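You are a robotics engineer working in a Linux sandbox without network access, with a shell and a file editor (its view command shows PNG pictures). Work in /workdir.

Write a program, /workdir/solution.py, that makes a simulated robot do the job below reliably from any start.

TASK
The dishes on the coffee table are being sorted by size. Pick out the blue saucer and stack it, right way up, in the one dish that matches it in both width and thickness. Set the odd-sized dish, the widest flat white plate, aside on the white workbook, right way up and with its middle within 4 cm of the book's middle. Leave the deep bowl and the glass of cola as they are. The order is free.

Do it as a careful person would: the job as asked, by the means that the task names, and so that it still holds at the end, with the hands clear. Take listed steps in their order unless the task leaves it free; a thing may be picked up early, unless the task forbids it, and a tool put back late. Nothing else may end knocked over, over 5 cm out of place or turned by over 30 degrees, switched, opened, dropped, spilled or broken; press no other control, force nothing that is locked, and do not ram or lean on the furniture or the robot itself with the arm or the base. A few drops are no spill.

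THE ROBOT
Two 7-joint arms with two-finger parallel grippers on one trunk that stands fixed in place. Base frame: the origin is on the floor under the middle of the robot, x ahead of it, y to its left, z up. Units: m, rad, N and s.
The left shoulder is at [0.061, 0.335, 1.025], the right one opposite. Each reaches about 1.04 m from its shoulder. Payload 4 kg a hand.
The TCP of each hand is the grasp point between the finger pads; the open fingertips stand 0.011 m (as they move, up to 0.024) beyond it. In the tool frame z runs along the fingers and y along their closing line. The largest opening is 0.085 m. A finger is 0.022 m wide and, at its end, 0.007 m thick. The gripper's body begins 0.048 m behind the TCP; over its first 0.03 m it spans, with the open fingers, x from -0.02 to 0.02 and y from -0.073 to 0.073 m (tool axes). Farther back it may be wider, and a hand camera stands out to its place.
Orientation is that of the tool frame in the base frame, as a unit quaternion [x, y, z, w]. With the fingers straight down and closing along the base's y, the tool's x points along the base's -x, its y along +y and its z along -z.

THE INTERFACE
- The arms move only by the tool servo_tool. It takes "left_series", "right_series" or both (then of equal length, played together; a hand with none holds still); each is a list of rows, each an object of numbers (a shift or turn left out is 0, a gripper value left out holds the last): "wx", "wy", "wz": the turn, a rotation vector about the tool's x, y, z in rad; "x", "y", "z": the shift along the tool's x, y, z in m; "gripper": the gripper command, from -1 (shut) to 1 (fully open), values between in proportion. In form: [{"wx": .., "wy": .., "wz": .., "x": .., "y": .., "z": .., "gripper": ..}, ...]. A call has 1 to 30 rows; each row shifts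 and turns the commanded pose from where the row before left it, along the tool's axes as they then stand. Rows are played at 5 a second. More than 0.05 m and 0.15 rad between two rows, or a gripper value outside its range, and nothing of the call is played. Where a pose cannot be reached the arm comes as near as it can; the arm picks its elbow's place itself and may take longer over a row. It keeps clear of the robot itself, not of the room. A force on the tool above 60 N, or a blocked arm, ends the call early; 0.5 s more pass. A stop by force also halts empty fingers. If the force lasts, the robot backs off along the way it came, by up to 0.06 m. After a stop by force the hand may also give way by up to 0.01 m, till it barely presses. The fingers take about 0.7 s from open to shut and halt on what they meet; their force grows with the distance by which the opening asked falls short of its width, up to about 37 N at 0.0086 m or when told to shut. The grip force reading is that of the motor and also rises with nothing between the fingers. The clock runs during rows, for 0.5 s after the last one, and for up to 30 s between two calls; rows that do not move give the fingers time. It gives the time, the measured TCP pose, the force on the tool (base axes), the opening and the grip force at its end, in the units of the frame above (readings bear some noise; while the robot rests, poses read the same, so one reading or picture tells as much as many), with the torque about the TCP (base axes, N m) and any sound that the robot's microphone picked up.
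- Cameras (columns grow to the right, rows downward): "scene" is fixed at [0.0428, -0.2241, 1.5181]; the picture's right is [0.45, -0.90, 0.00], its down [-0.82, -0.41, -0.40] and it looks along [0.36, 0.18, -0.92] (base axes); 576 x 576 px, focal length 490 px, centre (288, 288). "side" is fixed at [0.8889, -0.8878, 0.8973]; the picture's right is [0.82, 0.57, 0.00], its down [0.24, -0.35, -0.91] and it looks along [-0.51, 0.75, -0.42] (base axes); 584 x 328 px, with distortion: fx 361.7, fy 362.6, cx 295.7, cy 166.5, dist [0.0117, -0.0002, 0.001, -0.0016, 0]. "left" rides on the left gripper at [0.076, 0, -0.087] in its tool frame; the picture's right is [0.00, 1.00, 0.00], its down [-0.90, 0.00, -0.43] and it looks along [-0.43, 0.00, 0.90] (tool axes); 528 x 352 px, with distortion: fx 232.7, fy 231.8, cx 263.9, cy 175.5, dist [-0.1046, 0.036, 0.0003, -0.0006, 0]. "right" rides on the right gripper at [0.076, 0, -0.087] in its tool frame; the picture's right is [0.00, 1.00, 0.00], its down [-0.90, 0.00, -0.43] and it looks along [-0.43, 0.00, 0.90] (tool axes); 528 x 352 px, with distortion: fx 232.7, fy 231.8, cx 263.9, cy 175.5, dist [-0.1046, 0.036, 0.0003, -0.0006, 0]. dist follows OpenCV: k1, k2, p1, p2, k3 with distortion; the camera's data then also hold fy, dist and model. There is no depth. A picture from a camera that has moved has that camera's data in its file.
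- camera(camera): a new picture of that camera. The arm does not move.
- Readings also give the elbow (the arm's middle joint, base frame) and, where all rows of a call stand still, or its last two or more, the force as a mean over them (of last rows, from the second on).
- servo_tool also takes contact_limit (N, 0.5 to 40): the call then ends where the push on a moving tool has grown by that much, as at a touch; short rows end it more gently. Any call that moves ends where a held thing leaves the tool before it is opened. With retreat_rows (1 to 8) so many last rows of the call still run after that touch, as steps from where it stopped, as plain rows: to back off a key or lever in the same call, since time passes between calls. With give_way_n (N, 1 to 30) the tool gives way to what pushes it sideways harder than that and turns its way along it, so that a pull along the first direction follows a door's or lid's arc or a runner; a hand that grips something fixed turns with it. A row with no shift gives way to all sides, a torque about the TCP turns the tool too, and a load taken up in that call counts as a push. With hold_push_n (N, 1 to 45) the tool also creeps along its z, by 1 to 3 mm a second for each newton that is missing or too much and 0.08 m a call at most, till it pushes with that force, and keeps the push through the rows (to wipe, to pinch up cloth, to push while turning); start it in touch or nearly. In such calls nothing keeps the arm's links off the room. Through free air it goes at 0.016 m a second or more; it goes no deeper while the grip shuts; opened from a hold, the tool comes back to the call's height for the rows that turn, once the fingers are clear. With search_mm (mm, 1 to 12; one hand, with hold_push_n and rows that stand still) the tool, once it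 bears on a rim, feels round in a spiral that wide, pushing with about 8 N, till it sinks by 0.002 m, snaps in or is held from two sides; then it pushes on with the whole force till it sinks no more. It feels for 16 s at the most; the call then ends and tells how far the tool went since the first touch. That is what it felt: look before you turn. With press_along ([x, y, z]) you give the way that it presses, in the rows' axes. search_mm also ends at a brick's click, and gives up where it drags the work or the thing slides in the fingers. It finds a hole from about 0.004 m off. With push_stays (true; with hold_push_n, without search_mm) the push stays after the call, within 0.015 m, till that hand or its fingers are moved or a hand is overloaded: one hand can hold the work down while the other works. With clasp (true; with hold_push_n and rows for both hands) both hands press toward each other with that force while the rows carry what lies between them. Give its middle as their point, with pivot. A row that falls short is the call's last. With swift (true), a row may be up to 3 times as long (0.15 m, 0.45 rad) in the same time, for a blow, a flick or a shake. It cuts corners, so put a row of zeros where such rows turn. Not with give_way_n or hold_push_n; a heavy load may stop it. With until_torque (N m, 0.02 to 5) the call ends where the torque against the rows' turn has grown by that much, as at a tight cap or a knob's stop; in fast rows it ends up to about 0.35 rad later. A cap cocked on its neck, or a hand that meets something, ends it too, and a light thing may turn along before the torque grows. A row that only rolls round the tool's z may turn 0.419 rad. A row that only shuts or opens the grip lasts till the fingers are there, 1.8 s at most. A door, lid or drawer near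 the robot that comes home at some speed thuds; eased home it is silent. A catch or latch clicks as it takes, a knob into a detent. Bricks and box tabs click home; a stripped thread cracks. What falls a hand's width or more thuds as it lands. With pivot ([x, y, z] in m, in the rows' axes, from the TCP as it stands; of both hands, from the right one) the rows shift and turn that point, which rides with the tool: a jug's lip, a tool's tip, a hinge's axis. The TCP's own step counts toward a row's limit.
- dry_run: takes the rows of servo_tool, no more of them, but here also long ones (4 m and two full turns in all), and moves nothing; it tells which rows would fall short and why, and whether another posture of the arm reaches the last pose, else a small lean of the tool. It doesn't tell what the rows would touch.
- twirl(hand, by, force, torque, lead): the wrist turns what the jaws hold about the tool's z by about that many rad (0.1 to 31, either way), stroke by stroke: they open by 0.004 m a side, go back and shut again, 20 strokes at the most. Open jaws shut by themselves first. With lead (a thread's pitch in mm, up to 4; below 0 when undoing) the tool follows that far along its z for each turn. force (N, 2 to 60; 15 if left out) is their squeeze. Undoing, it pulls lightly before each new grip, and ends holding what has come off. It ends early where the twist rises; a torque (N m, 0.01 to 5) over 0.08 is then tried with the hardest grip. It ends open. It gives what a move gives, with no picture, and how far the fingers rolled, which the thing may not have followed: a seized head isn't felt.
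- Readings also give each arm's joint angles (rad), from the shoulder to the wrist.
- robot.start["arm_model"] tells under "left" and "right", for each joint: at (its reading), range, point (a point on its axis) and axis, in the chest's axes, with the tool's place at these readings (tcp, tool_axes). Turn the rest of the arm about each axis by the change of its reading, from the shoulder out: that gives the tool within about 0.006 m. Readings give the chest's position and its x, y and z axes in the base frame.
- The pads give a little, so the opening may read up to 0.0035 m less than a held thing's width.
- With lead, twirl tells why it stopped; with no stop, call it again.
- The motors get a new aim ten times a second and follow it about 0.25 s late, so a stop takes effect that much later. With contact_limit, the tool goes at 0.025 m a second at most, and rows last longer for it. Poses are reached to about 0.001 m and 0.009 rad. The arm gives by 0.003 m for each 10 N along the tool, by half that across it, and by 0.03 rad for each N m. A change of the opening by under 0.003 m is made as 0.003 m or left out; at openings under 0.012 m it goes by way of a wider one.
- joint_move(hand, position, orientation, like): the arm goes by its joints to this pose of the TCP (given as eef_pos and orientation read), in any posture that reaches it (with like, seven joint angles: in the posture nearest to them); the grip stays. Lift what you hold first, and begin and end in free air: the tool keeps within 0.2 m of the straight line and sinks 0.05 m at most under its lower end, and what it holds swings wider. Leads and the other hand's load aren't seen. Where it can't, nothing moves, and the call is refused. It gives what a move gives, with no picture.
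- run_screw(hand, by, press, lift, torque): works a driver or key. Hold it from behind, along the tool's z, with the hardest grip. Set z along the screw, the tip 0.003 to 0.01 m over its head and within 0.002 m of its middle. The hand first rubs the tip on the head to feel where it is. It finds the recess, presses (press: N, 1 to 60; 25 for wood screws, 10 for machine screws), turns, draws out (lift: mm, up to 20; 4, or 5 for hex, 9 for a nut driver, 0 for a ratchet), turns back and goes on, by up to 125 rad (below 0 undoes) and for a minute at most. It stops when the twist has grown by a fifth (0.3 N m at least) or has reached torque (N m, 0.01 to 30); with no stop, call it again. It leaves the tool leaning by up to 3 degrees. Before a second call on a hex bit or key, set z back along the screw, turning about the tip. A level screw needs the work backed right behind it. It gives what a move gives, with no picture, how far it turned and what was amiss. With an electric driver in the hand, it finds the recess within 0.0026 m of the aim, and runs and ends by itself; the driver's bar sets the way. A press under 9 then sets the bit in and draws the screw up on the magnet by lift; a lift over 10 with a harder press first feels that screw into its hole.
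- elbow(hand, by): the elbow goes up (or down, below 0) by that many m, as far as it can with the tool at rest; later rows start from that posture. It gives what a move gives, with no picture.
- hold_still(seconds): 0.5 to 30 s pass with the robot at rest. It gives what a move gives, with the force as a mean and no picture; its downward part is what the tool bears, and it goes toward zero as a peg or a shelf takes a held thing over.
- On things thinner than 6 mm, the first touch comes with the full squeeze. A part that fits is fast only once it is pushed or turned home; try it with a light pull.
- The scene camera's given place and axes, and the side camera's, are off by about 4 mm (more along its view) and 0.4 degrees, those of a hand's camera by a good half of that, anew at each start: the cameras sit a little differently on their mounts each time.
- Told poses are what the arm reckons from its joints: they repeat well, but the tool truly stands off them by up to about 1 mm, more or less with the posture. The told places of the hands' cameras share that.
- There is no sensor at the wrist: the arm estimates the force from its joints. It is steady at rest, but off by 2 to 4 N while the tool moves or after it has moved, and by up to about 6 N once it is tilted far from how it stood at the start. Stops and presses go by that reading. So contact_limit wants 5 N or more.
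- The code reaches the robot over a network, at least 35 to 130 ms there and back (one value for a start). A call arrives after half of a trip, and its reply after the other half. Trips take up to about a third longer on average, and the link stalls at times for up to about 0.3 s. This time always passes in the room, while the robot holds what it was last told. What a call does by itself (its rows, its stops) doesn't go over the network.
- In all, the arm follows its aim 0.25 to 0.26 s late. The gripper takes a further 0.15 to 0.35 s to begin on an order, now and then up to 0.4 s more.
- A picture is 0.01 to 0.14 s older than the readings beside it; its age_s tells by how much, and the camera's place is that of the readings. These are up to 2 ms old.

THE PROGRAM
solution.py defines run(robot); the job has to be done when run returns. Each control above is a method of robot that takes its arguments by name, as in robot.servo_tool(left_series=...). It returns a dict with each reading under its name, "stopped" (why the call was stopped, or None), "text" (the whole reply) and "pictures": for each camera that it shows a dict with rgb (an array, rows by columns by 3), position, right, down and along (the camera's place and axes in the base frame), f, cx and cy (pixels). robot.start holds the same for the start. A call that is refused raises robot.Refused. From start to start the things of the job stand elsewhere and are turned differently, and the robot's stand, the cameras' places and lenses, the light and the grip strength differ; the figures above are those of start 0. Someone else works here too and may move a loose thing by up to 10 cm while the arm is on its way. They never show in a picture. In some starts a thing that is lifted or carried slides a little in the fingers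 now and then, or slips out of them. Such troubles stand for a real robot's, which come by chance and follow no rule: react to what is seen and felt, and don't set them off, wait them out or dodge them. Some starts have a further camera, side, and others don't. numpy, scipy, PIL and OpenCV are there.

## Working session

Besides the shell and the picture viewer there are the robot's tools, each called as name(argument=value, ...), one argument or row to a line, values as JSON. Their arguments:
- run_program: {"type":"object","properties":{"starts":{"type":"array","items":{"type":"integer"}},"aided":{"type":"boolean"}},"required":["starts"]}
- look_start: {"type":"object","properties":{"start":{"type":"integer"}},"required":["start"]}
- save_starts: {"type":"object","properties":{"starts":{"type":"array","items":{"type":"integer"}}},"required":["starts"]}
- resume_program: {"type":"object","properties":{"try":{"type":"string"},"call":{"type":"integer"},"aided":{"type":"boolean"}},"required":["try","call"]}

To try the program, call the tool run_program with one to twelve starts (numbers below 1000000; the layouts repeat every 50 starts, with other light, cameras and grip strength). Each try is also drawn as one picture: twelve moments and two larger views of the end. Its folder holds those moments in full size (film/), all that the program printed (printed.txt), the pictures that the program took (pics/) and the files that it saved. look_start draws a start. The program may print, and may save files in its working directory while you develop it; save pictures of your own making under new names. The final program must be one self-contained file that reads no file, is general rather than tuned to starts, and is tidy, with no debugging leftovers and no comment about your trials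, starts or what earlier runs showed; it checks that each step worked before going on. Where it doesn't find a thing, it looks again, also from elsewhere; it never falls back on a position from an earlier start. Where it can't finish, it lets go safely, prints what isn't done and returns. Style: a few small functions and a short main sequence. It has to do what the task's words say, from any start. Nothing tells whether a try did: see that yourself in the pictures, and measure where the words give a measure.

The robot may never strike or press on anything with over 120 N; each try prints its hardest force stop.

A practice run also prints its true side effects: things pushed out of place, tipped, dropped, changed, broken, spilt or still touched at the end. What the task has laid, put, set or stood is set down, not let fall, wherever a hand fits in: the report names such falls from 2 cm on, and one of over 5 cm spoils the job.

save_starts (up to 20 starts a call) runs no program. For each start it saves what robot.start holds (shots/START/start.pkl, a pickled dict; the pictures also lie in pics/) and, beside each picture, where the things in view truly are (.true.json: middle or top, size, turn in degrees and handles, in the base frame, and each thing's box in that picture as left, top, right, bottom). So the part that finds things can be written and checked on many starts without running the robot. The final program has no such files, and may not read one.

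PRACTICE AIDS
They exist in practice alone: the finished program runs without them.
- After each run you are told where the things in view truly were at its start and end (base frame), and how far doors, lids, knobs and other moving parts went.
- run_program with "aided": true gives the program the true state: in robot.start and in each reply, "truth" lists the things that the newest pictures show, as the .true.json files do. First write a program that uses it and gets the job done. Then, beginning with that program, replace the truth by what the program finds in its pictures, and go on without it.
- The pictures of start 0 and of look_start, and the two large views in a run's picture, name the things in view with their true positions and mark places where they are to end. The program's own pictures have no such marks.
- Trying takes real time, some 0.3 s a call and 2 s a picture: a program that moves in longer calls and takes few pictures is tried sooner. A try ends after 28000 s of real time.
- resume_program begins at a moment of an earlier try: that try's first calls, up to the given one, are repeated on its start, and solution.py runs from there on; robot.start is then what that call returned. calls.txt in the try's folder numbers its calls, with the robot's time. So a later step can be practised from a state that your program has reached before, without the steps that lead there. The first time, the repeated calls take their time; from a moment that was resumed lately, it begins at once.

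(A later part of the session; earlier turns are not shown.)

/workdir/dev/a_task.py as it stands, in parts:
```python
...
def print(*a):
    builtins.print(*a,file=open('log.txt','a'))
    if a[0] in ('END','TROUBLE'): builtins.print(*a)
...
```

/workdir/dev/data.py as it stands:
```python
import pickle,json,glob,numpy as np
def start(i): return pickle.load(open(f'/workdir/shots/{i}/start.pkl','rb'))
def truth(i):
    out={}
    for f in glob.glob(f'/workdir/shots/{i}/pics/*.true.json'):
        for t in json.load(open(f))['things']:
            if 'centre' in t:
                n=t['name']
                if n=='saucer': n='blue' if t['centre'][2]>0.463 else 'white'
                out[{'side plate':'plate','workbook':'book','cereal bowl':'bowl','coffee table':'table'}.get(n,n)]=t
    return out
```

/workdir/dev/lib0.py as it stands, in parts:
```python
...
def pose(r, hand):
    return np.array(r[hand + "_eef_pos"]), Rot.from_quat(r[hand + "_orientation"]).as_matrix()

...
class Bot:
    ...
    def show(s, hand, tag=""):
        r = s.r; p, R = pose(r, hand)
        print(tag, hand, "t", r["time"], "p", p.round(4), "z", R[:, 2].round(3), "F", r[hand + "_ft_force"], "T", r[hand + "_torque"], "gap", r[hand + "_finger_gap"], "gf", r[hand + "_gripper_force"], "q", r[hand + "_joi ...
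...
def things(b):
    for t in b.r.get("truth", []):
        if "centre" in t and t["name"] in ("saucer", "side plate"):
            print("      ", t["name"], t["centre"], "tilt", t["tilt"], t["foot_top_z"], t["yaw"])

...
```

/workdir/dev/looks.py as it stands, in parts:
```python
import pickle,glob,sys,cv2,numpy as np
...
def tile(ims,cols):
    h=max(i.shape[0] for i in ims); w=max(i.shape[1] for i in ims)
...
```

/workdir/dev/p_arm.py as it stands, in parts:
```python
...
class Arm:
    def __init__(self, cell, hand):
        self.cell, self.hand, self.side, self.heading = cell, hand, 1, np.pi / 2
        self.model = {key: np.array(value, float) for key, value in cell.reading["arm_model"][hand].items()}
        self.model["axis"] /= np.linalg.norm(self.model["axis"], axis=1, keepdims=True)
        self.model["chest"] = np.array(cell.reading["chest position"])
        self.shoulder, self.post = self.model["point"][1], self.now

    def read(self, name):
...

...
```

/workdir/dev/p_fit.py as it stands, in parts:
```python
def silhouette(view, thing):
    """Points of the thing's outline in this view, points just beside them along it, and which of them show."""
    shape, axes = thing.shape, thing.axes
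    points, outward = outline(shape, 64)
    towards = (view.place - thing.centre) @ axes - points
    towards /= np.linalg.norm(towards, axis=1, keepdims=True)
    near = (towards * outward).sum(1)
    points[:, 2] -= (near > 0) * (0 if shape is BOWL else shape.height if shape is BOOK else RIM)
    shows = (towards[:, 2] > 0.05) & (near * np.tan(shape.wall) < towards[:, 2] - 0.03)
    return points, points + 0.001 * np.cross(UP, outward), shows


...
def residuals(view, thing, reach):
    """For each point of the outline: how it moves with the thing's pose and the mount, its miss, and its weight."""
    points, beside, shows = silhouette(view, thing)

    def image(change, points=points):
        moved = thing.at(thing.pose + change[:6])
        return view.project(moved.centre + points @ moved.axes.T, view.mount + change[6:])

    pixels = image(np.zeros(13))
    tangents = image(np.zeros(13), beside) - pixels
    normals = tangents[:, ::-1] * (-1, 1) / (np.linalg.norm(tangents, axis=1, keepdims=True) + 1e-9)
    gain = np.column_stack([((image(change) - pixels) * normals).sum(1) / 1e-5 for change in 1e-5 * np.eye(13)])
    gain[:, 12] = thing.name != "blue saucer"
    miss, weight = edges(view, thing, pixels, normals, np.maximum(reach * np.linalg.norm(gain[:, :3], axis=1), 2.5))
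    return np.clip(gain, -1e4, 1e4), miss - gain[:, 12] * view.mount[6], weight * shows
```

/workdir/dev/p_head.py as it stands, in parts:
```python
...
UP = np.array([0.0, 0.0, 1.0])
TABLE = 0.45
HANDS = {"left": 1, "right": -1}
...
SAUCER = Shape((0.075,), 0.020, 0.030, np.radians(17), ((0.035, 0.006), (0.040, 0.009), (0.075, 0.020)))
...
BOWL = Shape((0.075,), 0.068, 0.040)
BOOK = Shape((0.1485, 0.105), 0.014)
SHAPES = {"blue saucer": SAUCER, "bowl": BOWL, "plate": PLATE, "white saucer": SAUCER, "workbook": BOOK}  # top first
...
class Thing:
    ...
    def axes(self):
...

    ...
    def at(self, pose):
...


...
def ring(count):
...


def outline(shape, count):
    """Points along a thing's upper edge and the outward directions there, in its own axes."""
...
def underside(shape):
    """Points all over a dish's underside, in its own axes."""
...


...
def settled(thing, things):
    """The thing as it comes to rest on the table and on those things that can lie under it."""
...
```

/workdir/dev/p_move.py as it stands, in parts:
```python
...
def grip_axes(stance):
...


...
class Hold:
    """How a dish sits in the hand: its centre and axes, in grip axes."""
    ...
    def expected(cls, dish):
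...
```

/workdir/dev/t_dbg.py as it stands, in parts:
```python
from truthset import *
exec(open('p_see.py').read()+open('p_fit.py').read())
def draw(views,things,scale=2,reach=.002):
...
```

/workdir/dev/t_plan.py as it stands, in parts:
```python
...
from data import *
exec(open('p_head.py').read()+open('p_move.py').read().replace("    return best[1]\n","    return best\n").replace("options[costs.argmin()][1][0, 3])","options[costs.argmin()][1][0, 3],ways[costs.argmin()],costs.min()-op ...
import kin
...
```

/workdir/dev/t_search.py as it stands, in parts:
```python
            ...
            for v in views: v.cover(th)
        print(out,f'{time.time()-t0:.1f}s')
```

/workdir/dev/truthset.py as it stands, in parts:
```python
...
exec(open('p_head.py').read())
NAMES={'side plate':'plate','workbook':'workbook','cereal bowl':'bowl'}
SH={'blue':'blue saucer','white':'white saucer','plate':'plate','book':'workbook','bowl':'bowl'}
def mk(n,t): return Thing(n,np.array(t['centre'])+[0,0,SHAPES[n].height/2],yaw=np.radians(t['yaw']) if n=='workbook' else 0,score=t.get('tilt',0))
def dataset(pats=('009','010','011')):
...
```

View /tmp/a.png

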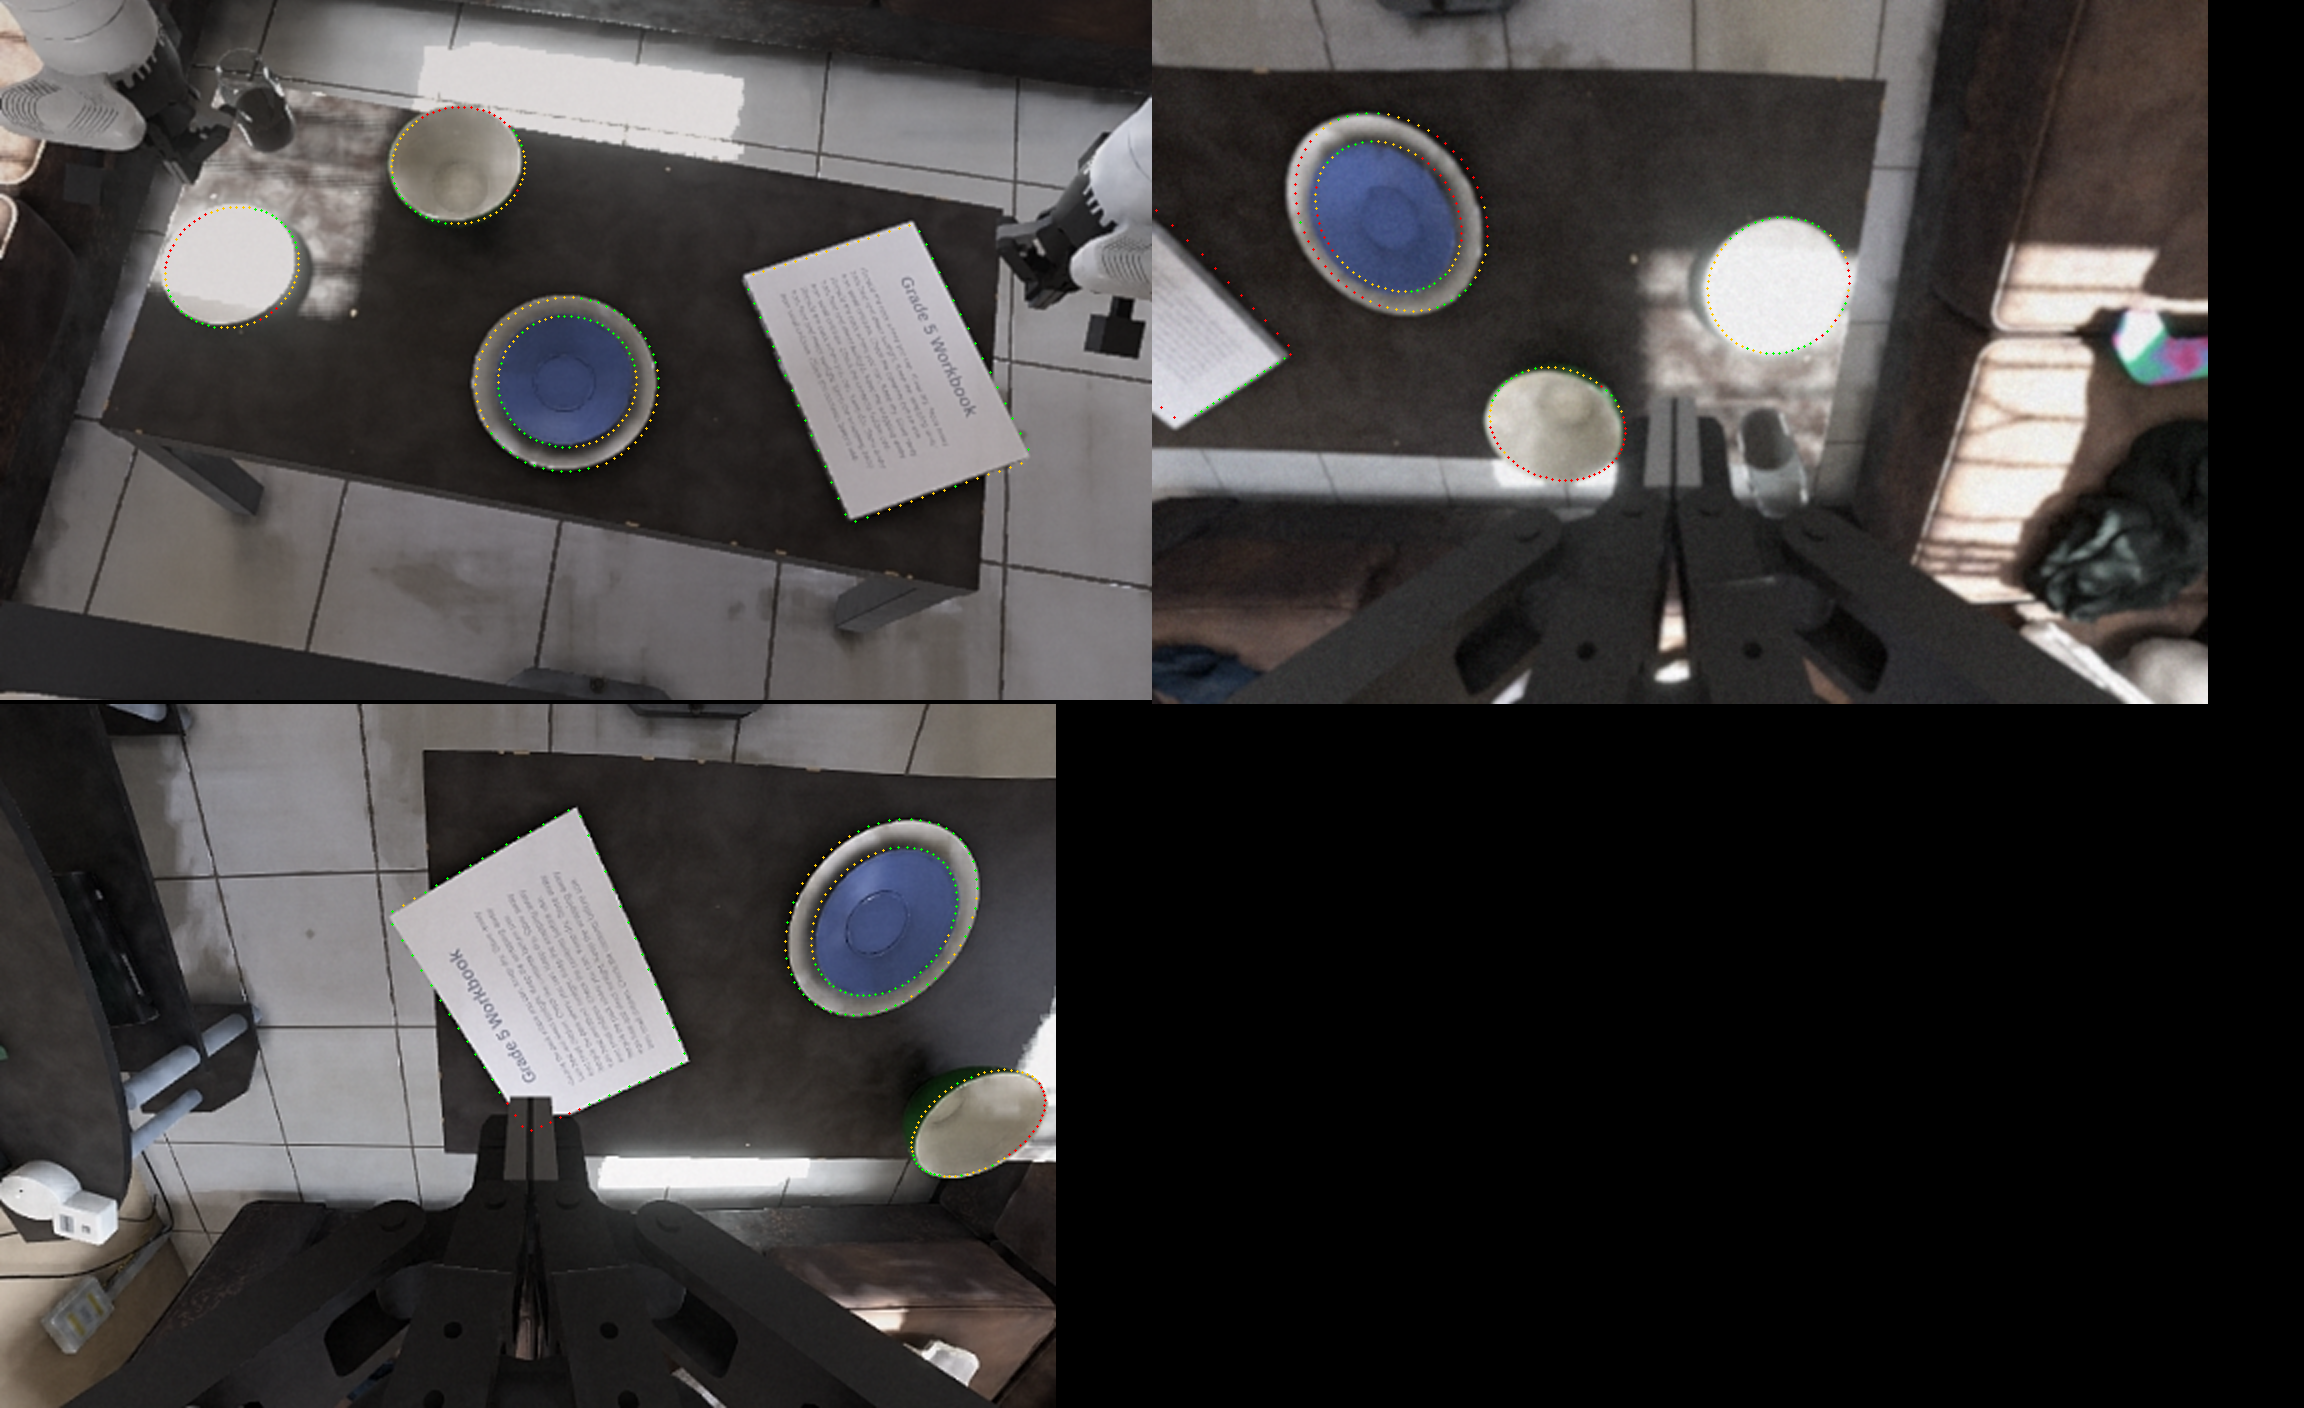

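```bash
cd /workdir/dev; cat > p_see.py <<'E'


# ---------------------------------------------------------------- seeing

CELL = 0.004                # grid of the search
RIM = 0.0025                # thickness of a dish's rim
SEEN = 0.5                  # score from which a thing counts as seen
CAMERAS = ("scene", "left", "right")
# How far the cameras may be off: a shift, a turn, and by how many pixels bright things swell in the picture.
MOUNTS = np.outer([1.7, 1, 1], [0.0015, 0.0015, 0.0025, 0.003, 0.003, 0.003, 0.2]).ravel()
FINGERS = np.int32([(235, 200), (293, 200), (305, 240), (355, 250), (500, 352), (28, 352), (173, 250), (223, 240)])


class View:
    """A picture, with the error of its camera's mount and a mask of what is free to look at."""

    def __init__(self, camera, picture, mount):
        self.picture, self.mount = picture, mount
        self.place = np.array(picture["position"])
        self.axes = np.array([picture["right"], picture["down"], picture["along"]])
        rgb = cv2.GaussianBlur(np.asarray(picture["rgb"], np.float32), (0, 0), 0.7)
        self.white = rgb.min(2)
        lit = rgb[(self.white > np.median(self.white)) & (rgb.max(2) < 245)]
        cast = np.median(lit / lit.mean(1, keepdims=True), axis=0) if len(lit) else np.ones(3, np.float32)
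        rgb = np.minimum(rgb / cast, 255 / cast.max())
        self.blue = rgb[..., 2] - rgb[..., :2].mean(2)
        self.free = np.pad(np.ones_like(self.white[2:-2, 2:-2]), 2)
        if camera in HANDS:
            cv2.fillPoly(self.free, [FINGERS], 0)

    def channel(self, thing):
        """A picture in which the thing is mostly brighter than what is around it."""
        return 1.5 * self.blue + 0.25 * self.white if thing.name == "blue saucer" else self.white

    def project(self, points, change=0):
        mount = self.mount + change
        local = ((points - self.place) @ self.axes.T - mount[:3]) @ Rotation.from_rotvec(mount[3:6]).as_matrix()
        x, y = np.moveaxis(local[..., :2] / np.maximum(local[..., 2:], 0.01), -1, 0)
        k1, k2, p1, p2, k3 = self.picture.get("dist", np.zeros(5))
        r = np.minimum(x * x + y * y, 9)
        scale = 1 + r * (k1 + r * (k2 + r * k3)) + 2 * (p1 * y + p2 * x)
        focal = self.picture["f"], self.picture.get("fy", self.picture["f"])
        pixels = np.stack([x * scale + p2 * r, y * scale + p1 * r], -1) * focal
        return np.where(local[..., 2:] > 0.01, pixels + (self.picture["cx"], self.picture["cy"]) - 0.5, -1e4)

    def cover(self, dish):
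        """Takes what the dish hides off the mask."""
        points = np.vstack([outline(dish.shape, 48)[0], underside(dish.shape)])
        pixels = self.project(dish.centre + points @ dish.axes.T)
        if np.abs(pixels).max() < 3000:
            hull = cv2.convexHull(np.int32(np.round(pixels)))
            cv2.fillConvexPoly(self.free, hull, 0)
            cv2.polylines(self.free, [hull], True, 0, 4)


def sample(image, pixels):
    return cv2.remap(image, np.float32(pixels), None, cv2.INTER_LINEAR)


def contrast(thing, drop):
    """An edge counts where it gets darker outward; for things that stand before white, the other way too."""
    return drop if thing.shape is SAUCER else np.maximum(drop, -0.6 * drop)


def matches(view, thing, grid, yaws):
    """How well the thing's outline matches the picture's edges, at each yaw and each place on the grid."""
    pixels = view.project(grid)
    slope = np.array(np.gradient(cv2.GaussianBlur(sample(view.channel(thing), pixels), (0, 0), 0.6)))
    slope /= np.sqrt((slope ** 2).sum(0) + 25)
    drops = -np.tensordot(np.float32(ring(36)[:, :2]), slope, 1)
    drops = contrast(thing, drops * drops * drops)
    drops = (drops - drops.mean(0) / 2 - 0.2) * cv2.erode(sample(view.free, pixels), None) / 36
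    drops = np.pad(drops, ((0, 0), (50, 50), (50, 50)))
    points, outward = outline(thing.shape, 36)
    scores = np.zeros((len(yaws), *grid.shape[:2]), np.float32)
    for score, yaw in zip(scores, yaws):
        turn = Rotation.from_rotvec(yaw * UP).apply
        for (x, y, _), (dx, dy, _) in zip(np.int32(np.round(turn(points) / CELL)) + 50, turn(outward)):
            score += drops[round(np.arctan2(dy, dx) / np.radians(10)) % 36, x:x + len(grid), y:y + grid.shape[1]]
        score[:] = cv2.GaussianBlur(cv2.dilate(np.maximum(score, 0), None), (0, 0), 0.7)
    if thing.name == "blue saucer":
        tint = np.clip(sample(view.blue / (view.white + 40), pixels) * 12 - 1, 0, 1)
        scores *= np.minimum(0.1 + 4 * cv2.blur(tint, (31, 31)), 1)
    return scores


def search(views, thing, reach):
    """The thing, moved within its plane and within reach to where the pictures bear it out best."""
    spans = np.add(reach, np.linalg.norm(thing.shape.half))
    offsets = np.stack(np.meshgrid(*[np.arange(-span, span, CELL) for span in spans], indexing="ij"), -1)
    grid = thing.centre + offsets @ replace(thing, yaw=0).axes[:, :2].T
    yaws = np.radians(np.arange(0, 180, 3) if thing.shape is BOOK else [0])
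    scores = sum(matches(view, thing, grid, yaws) for view in views) * (np.abs(offsets) <= reach).all(-1)
    yaw, row, column = np.unravel_index(scores.argmax(), scores.shape)
    return replace(thing, centre=grid[row, column], yaw=yaws[yaw]) if scores.max() > 0 else thing


def silhouette(view, thing):
    """Points of the thing's outline in this view, points just beside them along it, and which of them show."""
    shape = thing.shape
    points, outward = outline(shape, 64)
    towards = (view.place - thing.centre) @ thing.axes - points
    towards /= np.linalg.norm(towards, axis=1, keepdims=True)
    near = (towards * outward).sum(1)
    points[:, 2] -= (near > 0) * (0 if shape is BOWL else shape.height if shape is BOOK else RIM)
    shows = (towards[:, 2] > 0.05) & (near * np.tan(shape.wall) < towards[:, 2] - 0.03)
    return points, points + 0.001 * np.cross(UP, outward), shows


def edges(view, thing, pixels, normals, reach):
    """How many pixels out along each normal the thing's edge lies, and how clear it is, from 0 to 1."""
    steps = np.linspace(-1, 1, 41)
    line = pixels[:, None] + (reach[:, None] * steps)[..., None] * normals[:, None]
    image, ways = view.channel(thing), (normals[:, None], normals[:, None, ::-1] * (1, -1))
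    across, along = (sample(image, line - way) - sample(image, line + way) for way in ways)
    strength = contrast(thing, across) * across ** 2 / (across ** 2 + 4 * along ** 2 + 1)
    strength *= sample(view.free, line) > 0.9
    best = (strength * (1 - 0.6 * steps ** 2)).argmax(1)
    for _ in range(5):
        best = np.clip(best, 1, 39)
        best += np.take_along_axis(strength, best[:, None] + [-1, 0, 1], 1).argmax(1) - 1
    peak = strength[np.arange(len(best)), best]
    return reach * steps[best], np.clip(peak / 12 - 0.25, 0, 1) * (np.abs(steps[best]) < 0.97)


def residuals(view, thing, change, reach):
    """For each point of the outline: how it moves with the thing's pose and the mount, its miss, its weight."""
    points, beside, shows = silhouette(view, thing)

    def image(points, step):
        moved = thing.at(thing.pose + step[:6])
        return view.project(moved.centre + points @ moved.axes.T, change + step[6:])

    pixels = image(points, np.zeros(13))
    tangents = image(beside, np.zeros(13)) - pixels
    normals = tangents[:, ::-1] * (-1, 1) / (np.linalg.norm(tangents, axis=1, keepdims=True) + 1e-9)
    gain = np.column_stack([((image(points, step) - pixels) * normals).sum(1) / 1e-5 for step in 1e-5 * np.eye(13)])
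    gain[:, 12] = thing.name != "blue saucer"
    miss, weight = edges(view, thing, pixels, normals, np.maximum(reach * np.linalg.norm(gain[:, :3], axis=1), 2.5))
    swell = -0.3 if thing.name == "blue saucer" else (view.mount + change)[6]
    return gain, miss - swell, weight * shows


def fit(views, guess, slack, doubt):
    """Fits a thing, within its slack, and the mounts, within their doubt, to the edges.

    Gives the thing, the changes of the mounts and the doubt that is left.
    """
    stiffness = block_diag(np.diag(np.power(slack, -2.0)), np.linalg.inv(doubt))
    change = np.zeros(len(stiffness))
    for reach in (0.012, 0.007, 0.004, 0.002):
        thing = guess.at(guess.pose + change[:6])
        gains, misses, weights = zip(*[residuals(view, thing, mount, reach)
                                       for view, mount in zip(views, change[6:].reshape(-1, 7))])
        gain = np.hstack([np.vstack(gains)[:, :6], block_diag(*[gain[:, 6:] for gain in gains])])
        miss, weight = np.concatenate(misses) + gain @ change, np.concatenate(weights)
        for width in np.geomspace(400 * reach, max(100 * reach, 0.7), 6):
            trust = weight / (1 + ((miss - gain @ change) / width) ** 2) / 1.5 ** 2
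            normal = gain.T @ (trust[:, None] * gain) + stiffness
            change = np.linalg.solve(normal, gain.T @ (trust * miss))
    shares = (weight * (np.abs(miss - gain @ change) < 1.2)).reshape(len(views), -1).mean(1)
    thing = replace(guess.at(guess.pose + change[:6]), score=shares @ shares)
    return thing, change[6:].reshape(-1, 7), np.linalg.inv(normal)[6:, 6:]


class Eyes:
    """Keeps track of the things, and learns on the way how the cameras really sit."""

    def __init__(self):
        self.things = {}
        self.mounts, self.doubt = np.zeros((len(CAMERAS), 7)), np.diag(MOUNTS ** 2)

    def others(self, name):
        return [thing for thing in self.things.values() if thing.name != name]

    def guesses(self, views, name, held):
        """Where the thing may be, each with its slack and the score that it is granted beforehand."""
        last, shape = self.things.get(name), SHAPES[name]
        if held:
            slack = (0.006, 0.006, 0.004, 0.07, 0.07, 0.1)
            return [(last, slack, 0.05), (search(views, last, (0.03, 0.03)), slack, 0)]
        loose = name in ("blue saucer", "plate")
        slack = (0.006, 0.006, 0.003, 0.06, 0.06, 0.1) if loose else (0.006, 0.006, 0.0003, 0.002, 0.002, 0.1)
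        anywhere = Thing(name, np.array([0.55, 0, TABLE + shape.height + 0.006 * loose]))
        found = [(search(views, anywhere, (0.45, 0.85)), -0.3 * bool(last))]
        if last:
            found.append((search(views, replace(anywhere, centre=np.append(last.centre[:2], anywhere.centre[2])), (0.13, 0.13)), 0))
        guesses = [(settled(guess, self.others(name)), slack, grant) for guess, grant in found]
        return guesses + [(last, slack, 0.25)] * bool(last)

    def update(self, pictures, held=None):
        """Finds the things from the top one down, so that none takes the edges of another for its own."""
        views = [View(camera, pictures[camera], mount) for camera, mount in zip(CAMERAS, self.mounts)]
        self.doubt = self.doubt + np.diag((0.2 * MOUNTS) ** 2)
        round_ones, done = ["bowl", "white saucer"], []
        for names in (["blue saucer"], ["plate"], round_ones, round_ones, ["workbook"]):
            options = [(fit(views, guess, slack, self.doubt), grant) for name in names if name not in done
                       for guess, slack, grant in self.guesses(views, name, name == held)]
            self.dbg.append([(o[0].name[:4], o[0].centre.round(3), round(o[0].score,2), g) for o,g in options])
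            (thing, changes, doubt), _ = max(options, key=lambda option: option[0][0].score + option[1])
            done.append(thing.name)
            if thing.score > SEEN:
                self.mounts += changes
                self.doubt = doubt
            elif thing.name not in self.things:
                continue
            elif thing.score < SEEN / 3:
                thing = replace(self.things[thing.name], score=thing.score)
            self.things[thing.name] = thing
            for view in views if thing.shape is not BOOK else ():
                view.cover(thing)
        for name in ("plate", "blue saucer"):
            if name in self.things and name != held:
                rest = settled(self.things[name], self.others(name))
                if (np.abs(rest.pose - self.things[name].pose)[2:5] < (0.004, 0.05, 0.05)).all():
                    self.things[name] = rest
        self.views=views
E
rm p_fit.py
cat > t_eyes.py <<'E'
import sys,time
from truthset import *
exec(open('p_move.py').read()+open('p_see.py').read())
np.set_printoptions(linewidth=200,suppress=True)
def stance_of(r,hand):
    R=Rotation.from_quat(r[hand+'_orientation']).as_matrix(); side=np.sign(R[2,1]); left=side*R[:,0]; h=np.arctan2(-left[0],left[1])
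    return np.r_[r[hand+'_eef_pos'],h,np.arctan2(-R[2,2],R[:2,2]@[np.cos(h),np.sin(h)])]
only=sys.argv[2:]
for run,L in dataset(sys.argv[1].split(',')):
    if only and run not in only: continue
    E=Eyes(); name='blue saucer'; hold=None; hover=False
    for k,l in enumerate(L):
        tag=l['tag'].split(); T=l['T']; held=None; E.dbg=[]
        if tag[0]=='survey' and hover:
            goal='white saucer' if name=='blue saucer' else 'workbook'
            E.things[name]=settled(replace(E.things[name],centre=E.things[goal].centre.copy()),E.others(name)); name='plate'
        hover=tag[0]=='hover'
        if tag[0] in('lifted','hover'):
            st=stance_of(l['reading'],tag[1]); G=grip_axes(st)
            if tag[0]=='lifted': hold=Hold.expected(E.things[name])
            E.things[name]=replace(E.things[name],centre=st[:3]+G@hold.centre,lean=(G@hold.axes)[:2,2]); held=name
        t0=time.time(); E.update(l['pics'],held)
        if held: hold=Hold(E.things[name],(E.things[name].centre-st[:3])@G,G.T@E.things[name].axes)
        out=f"{run:11} {k:2} {tag[0][:5]:5}"
        for n in SHAPES:
            if n not in E.things: out+=f" | {n[:4]} {'--':17}"; continue
            t=E.things[n]
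            if n in T:
                tl=np.degrees(np.arcsin(np.linalg.norm(t.lean))); d=(t.centre-t.axes[:,2]*t.shape.height/2-(T[n].centre-[0,0,t.shape.height/2]))*1e3
                e=np.linalg.norm(d[:2]); out+=f" | {n[:4]} {t.score:.2f} {e:4.1f} {d[2]:4.1f} {tl-T[n].score:2.0f}{'!' if e>3.5 or abs(d[2])>3 else ' '}"
            else: out+=f" | {n[:4]} {t.score:.2f} {'?':13}"
        print(out,f'{time.time()-t0:.1f}s',flush=True)
        if only:
            for d in E.dbg: print('      ',*[f"{a} {b} {c} {g};" for a,b,c,g in d])
E
(python t_eyes.py 009,010 > /tmp/e1.txt 2>&1 &  python t_eyes.py 011 > /tmp/e2.txt 2>&1; wait); cat /tmp/e1.txt | cut -c5-
```

```text
start0   0 start | blue 2.85  3.5  0.0  0  | bowl 1.39  4.0 -0.0  0! | plat 2.39  3.5  0.0  0  | whit 1.47  3.6 -0.0  0! | work 1.69  3.9 -0.1  0! 2.8s
start0   1 surve | blue 3.00  3.5  0.0  0  | bowl 2.75  4.0 -0.0  0! | plat 3.00  3.6  0.0  0! | whit 2.04  3.8  0.0  0! | work 2.06  3.9 -0.0  0! 2.4s
start0   2 stand | blue 2.76  3.9  0.0  0! | bowl 2.72  4.2 -0.1  0! | plat 2.54  4.0  0.0  0! | whit 2.54  3.8  0.0  0! | work 0.37  6.1 -0.1  0! 3.0s
start0   3 lifte | blue 1.89  4.3  0.2  1! | bowl 2.19  4.1 -0.2  0! | plat 1.25  3.7  0.0  0! | whit 2.37  3.8  0.0  0! | work 0.37  5.8 -0.1  0! 2.4s
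start0   4 hover | blue 1.94  4.0  0.5  1! | bowl 1.75  4.1 -0.2  0! | plat 0.94  3.9  0.0  0! | whit 0.46  4.2  0.0  0! | work 0.43  5.4 -0.1  0! 2.6s
start0   5 surve | blue 2.00  3.8  0.3  1! | bowl 2.73  4.2 -0.2  0! | plat 3.00  3.9  0.0  0! | whit 0.07  4.2  0.0  0! | work 2.05  3.9 -0.1  0! 3.3s
start0   6 stand | blue 0.39  2.6  0.4  1  | bowl 1.89  4.2 -0.2  0! | plat 2.71  4.2  0.0  0! | whit 0.01  4.2  0.0  0! | work 2.47  3.9 -0.1  0! 2.5s
start0   7 lifte | blue 0.28  2.4  0.4  1  | bowl 1.90  4.1 -0.1  0! | plat 1.33  2.2 -1.2  2  | whit 0.00  4.2  0.0  0! | work 2.29  3.9 -0.2  0! 2.9s
start0   8 hover | blue 1.00  3.9  0.5  1! | bowl 1.06  3.9 -0.1  0! | plat 1.66  4.9  0.5  0! | whit 0.01  4.2  0.0  0! | work 1.29  3.9 -0.2  0! 2.8s
start0   9 surve | blue 1.88  3.9  0.4  1! | bowl 2.74  4.0 -0.1  0! | plat 1.21  3.4 -0.1  0  | whit 0.07  4.2  0.0  0! | work 1.77  3.9 -0.1  0! 3.2s
start1   0 start | blue 3.00  1.6  0.0  0  | bowl 1.41  1.0 -0.0  0  | plat 2.89  1.5  0.0  0  | whit 1.64  1.0 -0.0  0  | work 1.32  2.4  0.0  0  2.9s
start1   1 surve | blue 3.00  0.9  0.0  0  | bowl 2.98  0.8 -0.1  0  | plat 3.00  1.0  0.0  0  | whit 2.18  1.0  0.1  0  | work 1.73  2.0  0.0  0  2.7s
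start1   2 stand | blue 2.79  1.2  0.0  0  | bowl 2.97  1.0 -0.2  0  | plat 2.64  1.1  0.0  0  | whit 2.30  0.7  0.1  0  | work 1.19  1.4  0.0  0  3.2s
start1   3 lifte | blue 1.99  1.3  0.6  0  | bowl 2.82  1.2 -0.2  0  | plat 1.54  1.4  0.0  0  | whit 2.19  0.6  0.1  0  | work 1.19  1.7  0.0  0  2.8s
start1   4 hover | blue 1.66  1.7  1.1  0  | bowl 1.98  1.3 -0.3  0  | plat 1.69  1.6  0.0  0  | whit 0.48  1.7  0.1  0  | work 1.19  1.7  0.0  0  2.3s
start1   5 surve | blue 1.90  1.0  0.7  1  | bowl 2.97  1.5 -0.2  0  | plat 3.00  1.4  0.0  0  | whit 0.23  3.6  0.1  0! | work 1.71  1.9  0.0  0  3.1s
start1   6 stand | blue 1.09  0.8  0.7  1  | bowl 2.00  1.6 -0.3  0  | plat 2.71  1.8  0.0  0  | whit 0.18  3.2  0.1  0  | work 1.94  2.2  0.0  0  2.8s
start1   7 lifte | blue 0.88  1.5  0.7  1  | bowl 2.00  1.9 -0.3  0  | plat 2.11  2.2  0.5  0  | whit 0.18  4.0  0.1  0! | work 1.91  2.4  0.1  0  2.8s
start1   8 hover | blue 0.86  1.6  0.7  1  | bowl 2.00  1.9 -0.3  0  | plat 1.23  2.2  1.2  1  | whit 0.12  4.0  0.1  0! | work 0.99  4.2  0.1  0! 3.0s
start1   9 surve | blue 0.96  2.4  0.6  1  | bowl 1.75  1.7 -0.3  0  | plat 1.66  2.0  0.1  0  | whit 0.18  3.4  0.1  0  | work 1.24  2.1  0.1  0  3.5s
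start2   0 start | blue 2.22  2.1  0.0  0  | bowl 2.10  1.9  0.0  0  | plat 2.27  1.8  0.0  0  | whit 1.87  0.6  0.1  0  | work 1.57  3.5 -0.0  0! 2.9s
start2   1 surve | blue 3.00  1.4  0.0  0  | bowl 2.24  1.3 -0.0  0  | plat 3.00  1.5  0.0  0  | whit 1.61  1.4  0.1  0  | work 1.71  2.1 -0.0  0  3.2s
start2   2 stand | blue 2.70  0.3  0.0  0  | bowl 2.58  0.4 -0.0  0  | plat 2.35  0.4  0.0  0  | whit 0.93  0.7  0.2  0  | work 1.59  0.9  0.0  0  2.5s
start2   3 lifte | blue 1.70  0.3  0.5  0  | bowl 2.62  0.2 -0.0  0  | plat 1.15  0.9  0.0  0  | whit 1.11  0.4  0.2  0  | work 1.68  0.8  0.1  0  2.9s
start2   4 hover | blue 0.55  1.1  1.9  1  | bowl 1.86  0.3 -0.0  0  | plat 1.23  0.3  0.0  0  | whit 0.39  0.9  0.2  0  | work 1.71  0.7  0.1  0  2.9s
start2   5 surve | blue 0.81  1.1  2.7  3  | bowl 2.36  0.3 -0.1  0  | plat 3.00  0.3  0.0  0  | whit 0.03  0.9  0.2  0  | work 1.85  0.8  0.1  0  3.2s
start2   6 stand | blue 0.52  1.3  3.4  4! | bowl 1.88  0.3 -0.1  0  | plat 2.69  0.9  0.0  0  | whit 0.00  0.9  0.2  0  | work 2.65  1.1  0.1  0  2.6s
start2   7 lifte | blue 0.49  1.5  4.0  4! | bowl 1.84  0.4 -0.0  0  | plat 2.15  0.4  0.6  0  | whit 0.00  0.9  0.2  0  | work 2.44  0.7  0.2  0  2.3s
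start2   8 hover | blue 0.05  1.5  4.0  4! | bowl 1.24  0.5 -0.1  0  | plat 1.81  1.0  0.0  1  | whit 0.01  0.9  0.2  0  | work 1.14  0.3  0.2  0  2.8s
start2   9 surve | blue 0.84  2.5  5.8  4! | bowl 2.37  0.7 -0.1  0  | plat 1.12  0.8  0.2  0  | whit 0.02  0.9  0.2  0  | work 1.57  0.4  0.2  0  3.5s
start3   0 start | blue 1.71  1.4  0.0  0  | bowl 1.95  3.6 -0.0  0! | plat 1.58  2.0  0.0  0  | whit 1.21  2.5 -0.0  0  | work 1.72  1.0  0.1  0  2.1s
start3   1 surve | blue 2.84  0.9  0.0  0  | bowl 2.55  2.7  0.0  0  | plat 2.94  1.3  0.0  0  | whit 2.00  2.0  0.0  0  | work 1.50  1.2  0.1  0  2.6s
start3   2 stand | blue 2.55  0.7  0.0  0  | bowl 1.96  2.2 -0.1  0  | plat 2.51  1.0  0.0  0  | whit 2.63  1.7  0.1  0  | work 0.56  1.7  0.1  0  3.5s
start3   3 lifte | blue 1.55  1.0  0.1  0  | bowl 1.76  2.1 -0.2  0  | plat 1.64  0.7  0.0  0  | whit 2.35  1.3  0.2  0  | work 0.75  1.7  0.0  0  2.8s
start3   4 hover | blue 1.71  1.9  0.4  1  | bowl 1.66  1.9 -0.3  0  | plat 0.77  1.3  0.0  0  | whit 0.43  1.3  0.1  0  | work 0.64  1.7  0.0  0  2.3s
start3   5 surve | blue 1.87  1.1  0.1  0  | bowl 2.56  2.2 -0.2  0  | plat 2.96  1.2  0.0  0  | whit 0.03  1.3  0.1  0  | work 1.45  1.7  0.1  0  2.0s
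start3   6 stand | blue 0.17  1.1  0.1  0  | bowl 1.78  2.6 -0.2  0  | plat 2.69  1.9  0.0  0  | whit 0.02  1.3  0.1  0  | work 2.31  2.0  0.0  0  2.4s
start3   7 lifte | blue 0.31  1.9  0.4  1  | bowl 1.78  2.7 -0.3  0  | plat 1.93  1.9  0.7  1  | whit 0.00  1.3  0.1  0  | work 1.96  2.0  0.0  0  2.2s
start3   8 hover | blue 0.97  1.5  0.2  0  | bowl 0.55  2.0 -0.2  0  | plat 1.03  1.8  0.1  1  | whit 0.00  1.3  0.1  0  | work 0.71  1.8 -0.0  0  2.5s
start3   9 surve | blue 1.78  1.4  4.5  1! | bowl 2.58  2.3 -0.2  0  | plat 0.89  2.3  0.0  0  | whit 0.02  1.3  0.1  0  | work 1.38  1.9  0.0  0  2.7s
start4   0 start | blue 3.00  1.7  0.0  0  | bowl 1.45  2.1 -0.1  0  | plat 2.45  1.9  0.0  0  | whit 1.20  2.2  0.0  0  | work 1.15  0.9  0.0  0  2.1s
start4   1 surve | blue 3.00  1.0  0.0  0  | bowl 1.74  2.0 -0.1  0  | plat 3.00  1.1  0.0  0  | whit 1.78  2.4  0.0  0  | work 1.94  1.6 -0.0  0  2.9s
start4   2 stand | blue 2.16  0.1  0.0  0  | bowl 2.03  0.4 -0.2  0  | plat 1.92  0.6  0.0  0  | whit 1.85  0.5  0.1  0  | work 1.74  0.3 -0.0  0  3.0s
start4   3 lifte | blue 1.88  0.6  1.5  1  | bowl 1.95  0.2 -0.2  0  | plat 1.21  0.6  0.0  0  | whit 1.43  0.3  0.1  0  | work 1.74  0.1 -0.0  0  2.6s
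start4   4 hover | blue 1.12  1.2  1.3 -0  | bowl 1.49  0.3 -0.2  0  | plat 1.46  0.4  0.0  0  | whit 0.46  0.5  0.1  0  | work 1.74  0.1 -0.0  0  2.7s
start4   5 surve | blue 1.76  0.7  2.9  2  | bowl 1.80  0.0 -0.2  0  | plat 3.00  0.6  0.0  0  | whit 0.01  0.5  0.1  0  | work 1.94  0.2 -0.0  0  2.4s
start4   6 stand | blue 0.25  1.5  3.5  2! | bowl 1.49  0.3 -0.2  0  | plat 2.69  0.7  0.0  0  | whit 0.01  0.5  0.1  0  | work 2.30  0.3  0.1  0  2.8s
start4   7 lifte | blue 0.22  2.3  3.8  2! | bowl 1.47  0.8 -0.3  0  | plat 2.12  0.3 -0.5 -0  | whit 0.01  0.5  0.1  0  | work 2.07  0.5  0.1  0  2.2s
start4   8 hover | blue 0.14  2.3  3.8  2! | bowl 1.19  0.8 -0.2  0  | plat 1.31  0.9  0.5  0  | whit 0.00  0.5  0.1  0  | work 1.13  2.8  0.1  0  2.1s
start4   9 surve | blue 1.00  2.4  4.6  2! | bowl 1.46  1.0 -0.2  0  | plat 1.83  0.3  0.1  0  | whit 0.00  0.5  0.1  0  | work 2.12  0.6  0.1  0  2.4s
start5   0 start | blue 3.00  0.9  0.0  0  | bowl 1.27  0.7 -0.1  0  | plat 2.88  1.0  0.0  0  | whit 1.68  0.5 -0.0  0  | work 1.52  1.5 -0.0  0  2.0s
start5   1 surve | blue 3.00  1.0  0.0  0  | bowl 2.89  0.5 -0.2  0  | plat 2.88  1.0  0.0  0  | whit 2.00  0.7  0.0  0  | work 2.06  1.3 -0.1  0  2.4s
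start5   2 stand | blue 2.78  0.6  0.0  0  | bowl 2.95  0.6 -0.2  0  | plat 2.24  0.6  0.0  0  | whit 1.00  0.6  0.0  0  | work 1.82  0.9 -0.0  0  2.9s
start5   3 lifte | blue 1.82  0.7  0.4  1  | bowl 2.66  0.7 -0.3  0  | plat 1.23  0.8  0.0  0  | whit 1.00  0.9  0.0  0  | work 1.82  0.8 -0.0  0  2.6s
start5   4 hover | blue 0.52  2.7 -0.9  0  | bowl 1.95  0.6 -0.3  0  | plat 1.96  0.5  0.0  0  | whit 0.48  0.8 -0.1  0  | work 1.82  0.8 -0.0  0  2.7s
start5   5 surve | blue 1.40  1.3 -0.3  3  | bowl 2.90  0.4 -0.3  0  | plat 2.91  0.2  0.0  0  | whit 0.11  0.8 -0.1  0  | work 2.06  0.5 -0.0  0  2.8s
start5   6 stand | blue 0.67  2.3 -0.8  7  | bowl 1.94  1.0 -0.3  0  | plat 2.62  0.8  0.0  0  | whit 0.15  0.8 -0.1  0  | work 2.53  0.4  0.0  0  3.0s
start5   7 lifte | blue 0.69  2.6 -0.9  9  | bowl 1.95  1.2 -0.3  0  | plat 1.94  0.6  1.3 -0  | whit 0.20  7.4 -0.0  0! | work 2.12  0.4  0.1  0  2.1s
start5   8 hover | blue 0.56  2.2 -1.1 10  | bowl 1.95  1.6 -0.3  0  | plat 1.60  1.7  1.6  1  | whit 0.16  7.4 -0.0  0! | work 1.43  0.3  0.0  0  2.3s
start5   9 surve | blue 1.37  0.5  1.6  7  | bowl 2.93  1.1 -0.3  0  | plat 1.18  0.6  0.0  0  | whit 0.22  4.1 -0.0  0! | work 1.91  0.6  0.0  0  2.6s
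start6   0 start | blue 3.00  3.0  0.0  0  | bowl 1.58  2.9 -0.0  0  | plat 3.00  3.0  0.0  0  | whit 2.00  1.6 -0.0  0  | work 1.69  3.7 -0.0  0! 2.0s
start6   1 surve | blue 3.00  2.5  0.0  0  | bowl 2.24  2.5 -0.0  0  | plat 3.00  2.6  0.0  0  | whit 2.00  1.7 -0.0  0  | work 1.95  3.6  0.0  0! 3.0s
start6   2 stand | blue 2.73  2.2  0.0  0  | bowl 2.79  3.0 -0.0  0  | plat 2.39  2.2  0.0  0  | whit 1.28  2.0  0.1  0  | work 1.64  2.7  0.0  0  2.5s
start6   3 lifte | blue 1.71  2.1  0.3  0  | bowl 2.74  3.0  0.1  0  | plat 1.21  2.2  0.0  0  | whit 1.10  2.2  0.1  0  | work 1.64  2.5  0.0  0  2.1s
start6   4 hover | blue 1.16  1.8  0.9 -0  | bowl 1.79  2.9  0.0  0  | plat 2.00  2.0  0.0  0  | whit 0.55  2.5  0.1  0  | work 1.64  2.7  0.0  0  2.4s
start6   5 surve | blue 1.88  1.0  0.5  1  | bowl 2.22  3.1  0.0  0  | plat 3.00  2.3  0.0  0  | whit 0.03  3.5  0.1  0! | work 1.95  2.8  0.0  0  2.5s
start6   6 stand | blue 0.35  2.7  0.1  0  | bowl 1.79  2.8  0.0  0  | plat 2.69  1.8  0.0  0  | whit 0.00  3.5  0.1  0! | work 2.64  2.0 -0.1  0  2.8s
start6   7 lifte | blue 0.34  2.0  0.3  0  | bowl 1.79  2.8  0.0  0  | plat 2.14  2.1 -0.5  1  | whit 0.00  3.5  0.1  0! | work 2.22  1.9 -0.2  0  2.3s
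start6   8 hover | blue 1.00  0.8  0.5  1  | bowl 1.46  2.6 -0.0  0  | plat 1.37  1.7 -0.5  1  | whit 0.01  3.5  0.1  0! | work 1.19  2.1 -0.2  0  2.4s
start6   9 surve | blue 1.00  0.5  0.5  1  | bowl 1.11  1.8  0.0  0  | plat 1.70  2.1 -0.1  0  | whit 0.01  3.5  0.1  0! | work 2.11  1.8 -0.1  0  3.1s
start7   0 start | blue 2.80  1.8  0.0  0  | bowl 1.56  1.3 -0.0  0  | plat 2.88  1.7  0.0  0  | whit 1.55  1.2 -0.0  0  | work 1.62  2.7  0.0  0  2.0s
start7   1 surve | blue 2.77  1.5  0.0  0  | bowl 2.86  1.3 -0.0  0  | plat 2.95  1.5  0.0  0  | whit 2.00  1.1 -0.0  0  | work 1.78  2.0  0.0  0  2.7s
start7   2 stand | blue 2.15  1.9  0.0  0  | bowl 2.93  1.3 -0.0  0  | plat 2.18  1.6  0.0  0  | whit 2.02  1.2  0.1  0  | work 1.19  2.5  0.1  0  2.7s
start7   3 lifte | blue 1.45  2.7 -0.2  0  | bowl 2.65  1.9 -0.1  0  | plat 1.48  2.6  0.0  0  | whit 2.01  1.8  0.2  0  | work 1.19  3.0  0.1  0  2.3s
start7   4 hover | blue 1.74  2.0  0.1 -0  | bowl 1.93  2.1 -0.1  0  | plat 1.13  2.6  0.0  0  | whit 0.29  1.8  0.1  0  | work 1.19  3.0  0.1  0  2.5s
start7   5 surve | blue 1.65  1.5  3.7  1! | bowl 2.84  1.9 -0.1  0  | plat 2.97  2.2  0.0  0  | whit 0.07  1.8  0.1  0  | work 1.75  2.7  0.1  0  2.7s
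start7   6 stand | blue 0.97  2.5  4.5  2! | bowl 1.94  2.3 -0.1  0  | plat 2.65  2.9  0.0  0  | whit 0.02  1.8  0.1  0  | work 2.32  2.9  0.2  0  2.4s
start7   7 lifte | blue 0.91  3.2  5.2  2! | bowl 1.96  2.2 -0.1  0  | plat 1.92  3.1  0.9  0  | whit 0.02  1.8  0.1  0  | work 2.02  2.7  0.4  0  2.6s
start7   8 hover | blue 0.94  3.3  5.9  2! | bowl 1.92  2.6 -0.1  0  | plat 1.43  2.6  1.5  1  | whit 0.02  1.8  0.1  0  | work 1.18  3.7  0.3  0! 2.0s
start7   9 surve | blue 1.65  2.3  6.0  2! | bowl 2.86  2.9 -0.1  0  | plat 1.23  3.5  0.3  0  | whit 0.05  1.8  0.1  0  | work 1.60  3.6  0.3  0! 2.8s
start8   0 start | blue 3.00  1.1  0.0  0  | bowl 1.66  1.1 -0.0  0  | plat 2.88  1.1  0.0  0  | whit 1.66  1.3  0.0  0  | work 1.42  0.3  0.0  0  2.1s
start8   1 surve | blue 3.00  1.0  0.0  0  | bowl 2.60  1.1 -0.0  0  | plat 3.00  1.1  0.0  0  | whit 2.00  1.1  0.0  0  | work 2.04  0.9  0.0  0  2.7s
start8   2 stand | blue 2.74  0.9  0.0  0  | bowl 2.83  1.1 -0.0  0  | plat 2.60  1.0  0.0  0  | whit 2.03  1.4  0.1  0  | work 0.95  0.4  0.0  0  2.4s
start8   3 lifte | blue 2.07  1.5  0.9  1  | bowl 2.59  1.0 -0.1  0  | plat 1.64  0.6  0.0  0  | whit 2.03  1.2  0.1  0  | work 0.98  0.3  0.0  0  2.0s
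start8   4 hover | blue 1.98  2.1  2.3  0  | bowl 1.81  0.5 -0.1  0  | plat 0.86  0.9  0.0  0  | whit 0.42  0.4  0.2  0  | work 1.00  0.8  0.0  0  2.0s
start8   5 surve | blue 2.00  2.0  0.2  0  | bowl 2.58  0.6 -0.1  0  | plat 3.00  0.7  0.0  0  | whit 0.09  0.4  0.2  0  | work 2.04  0.2  0.1  0  3.7s
start8   6 stand | blue 1.00  1.1  0.2  0  | bowl 1.68  1.4 -0.1  0  | plat 2.69  1.8  0.0  0  | whit 0.07  0.4  0.2  0  | work 2.35  1.0 -0.0  0  3.5s
start8   7 lifte | blue 1.00  0.9  0.2  0  | bowl 1.70  1.4 -0.1  0  | plat 2.07  1.6 -0.4 -0  | whit 0.07  0.4  0.2  0  | work 2.23  1.1 -0.1  0  2.9s
start8   8 hover | blue 1.00  0.9  0.2  0  | bowl 1.76  1.5 -0.1  0  | plat 1.58  1.1  0.8  1  | whit 0.08  0.4  0.2  0  | work 1.33  1.4 -0.1  0  2.4s
start8   9 surve | blue 2.00  1.9  0.2  0  | bowl 2.57  0.6 -0.1  0  | plat 1.35  1.3 -0.0  0  | whit 0.11  0.4  0.2  0  | work 1.74  1.4 -0.0  0  3.1s
start9   0 start | blue 2.85  0.6  0.0  0  | bowl 1.09  2.7 -0.1  0  | plat 2.56  1.0  0.0  0  | whit 2.27  1.8 -0.0  0  | work 1.59  1.2  0.0  0  2.0s
start9   1 surve | blue 3.00  0.7  0.0  0  | bowl 2.69  2.6 -0.2  0  | plat 2.75  0.8  0.0  0  | whit 2.13  1.8  0.1  0  | work 2.05  1.1  0.0  0  2.5s
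start9   2 stand | blue 2.70  0.7  0.0  0  | bowl 2.95  1.9 -0.3  0  | plat 2.54  0.8  0.0  0  | whit 2.52  1.1  0.1  0  | work 1.05  1.0  0.0  0  2.9s
start9   3 lifte | blue 1.98  1.2  0.4  1  | bowl 2.58  1.8 -0.3  0  | plat 1.57  1.0  0.0  0  | whit 2.40  1.3  0.2  0  | work 0.98  1.7  0.0  0  2.9s
start9   4 hover | blue 1.37  1.4  5.7 -5! | bowl 1.94  2.0 -0.3  0  | plat 1.42  0.7  0.0  0  | whit 0.57  1.2  0.1  0  | work 1.01  1.4  0.1  0  2.6s
start9   5 surve | blue 2.17  0.8  0.1  0  | bowl 2.68  1.6 -0.3  0  | plat 2.88  0.6  0.0  0  | whit 0.15  1.2  0.1  0  | work 2.04  0.8  0.1  0  2.4s
start9   6 stand | blue 1.18  0.8  0.3  0  | bowl 1.72  1.8 -0.3  0  | plat 2.53  1.3  0.0  0  | whit 0.12  1.2  0.1  0  | work 2.15  0.9  0.1  0  3.1s
start9   7 lifte | blue 1.18  0.9  0.2  0  | bowl 1.73  1.7 -0.3  0  | plat 1.88  1.4  0.8  1  | whit 0.16  1.2  0.1  0  | work 2.07  1.1  0.1  0  2.1s
start9   8 hover | blue 1.16  0.9  0.3  0  | bowl 1.72  1.7 -0.3  0  | plat 1.51  1.2  0.8  1  | whit 0.16  1.2  0.1  0  | work 1.29  1.2  0.0  0  2.4s
start9   9 surve | blue 2.17  0.9  0.2  0  | bowl 2.65  1.8 -0.3  0  | plat 0.61  1.0  0.0  0  | whit 0.17  1.2  0.1  0  | work 1.76  1.4  0.0  0  2.9s
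```

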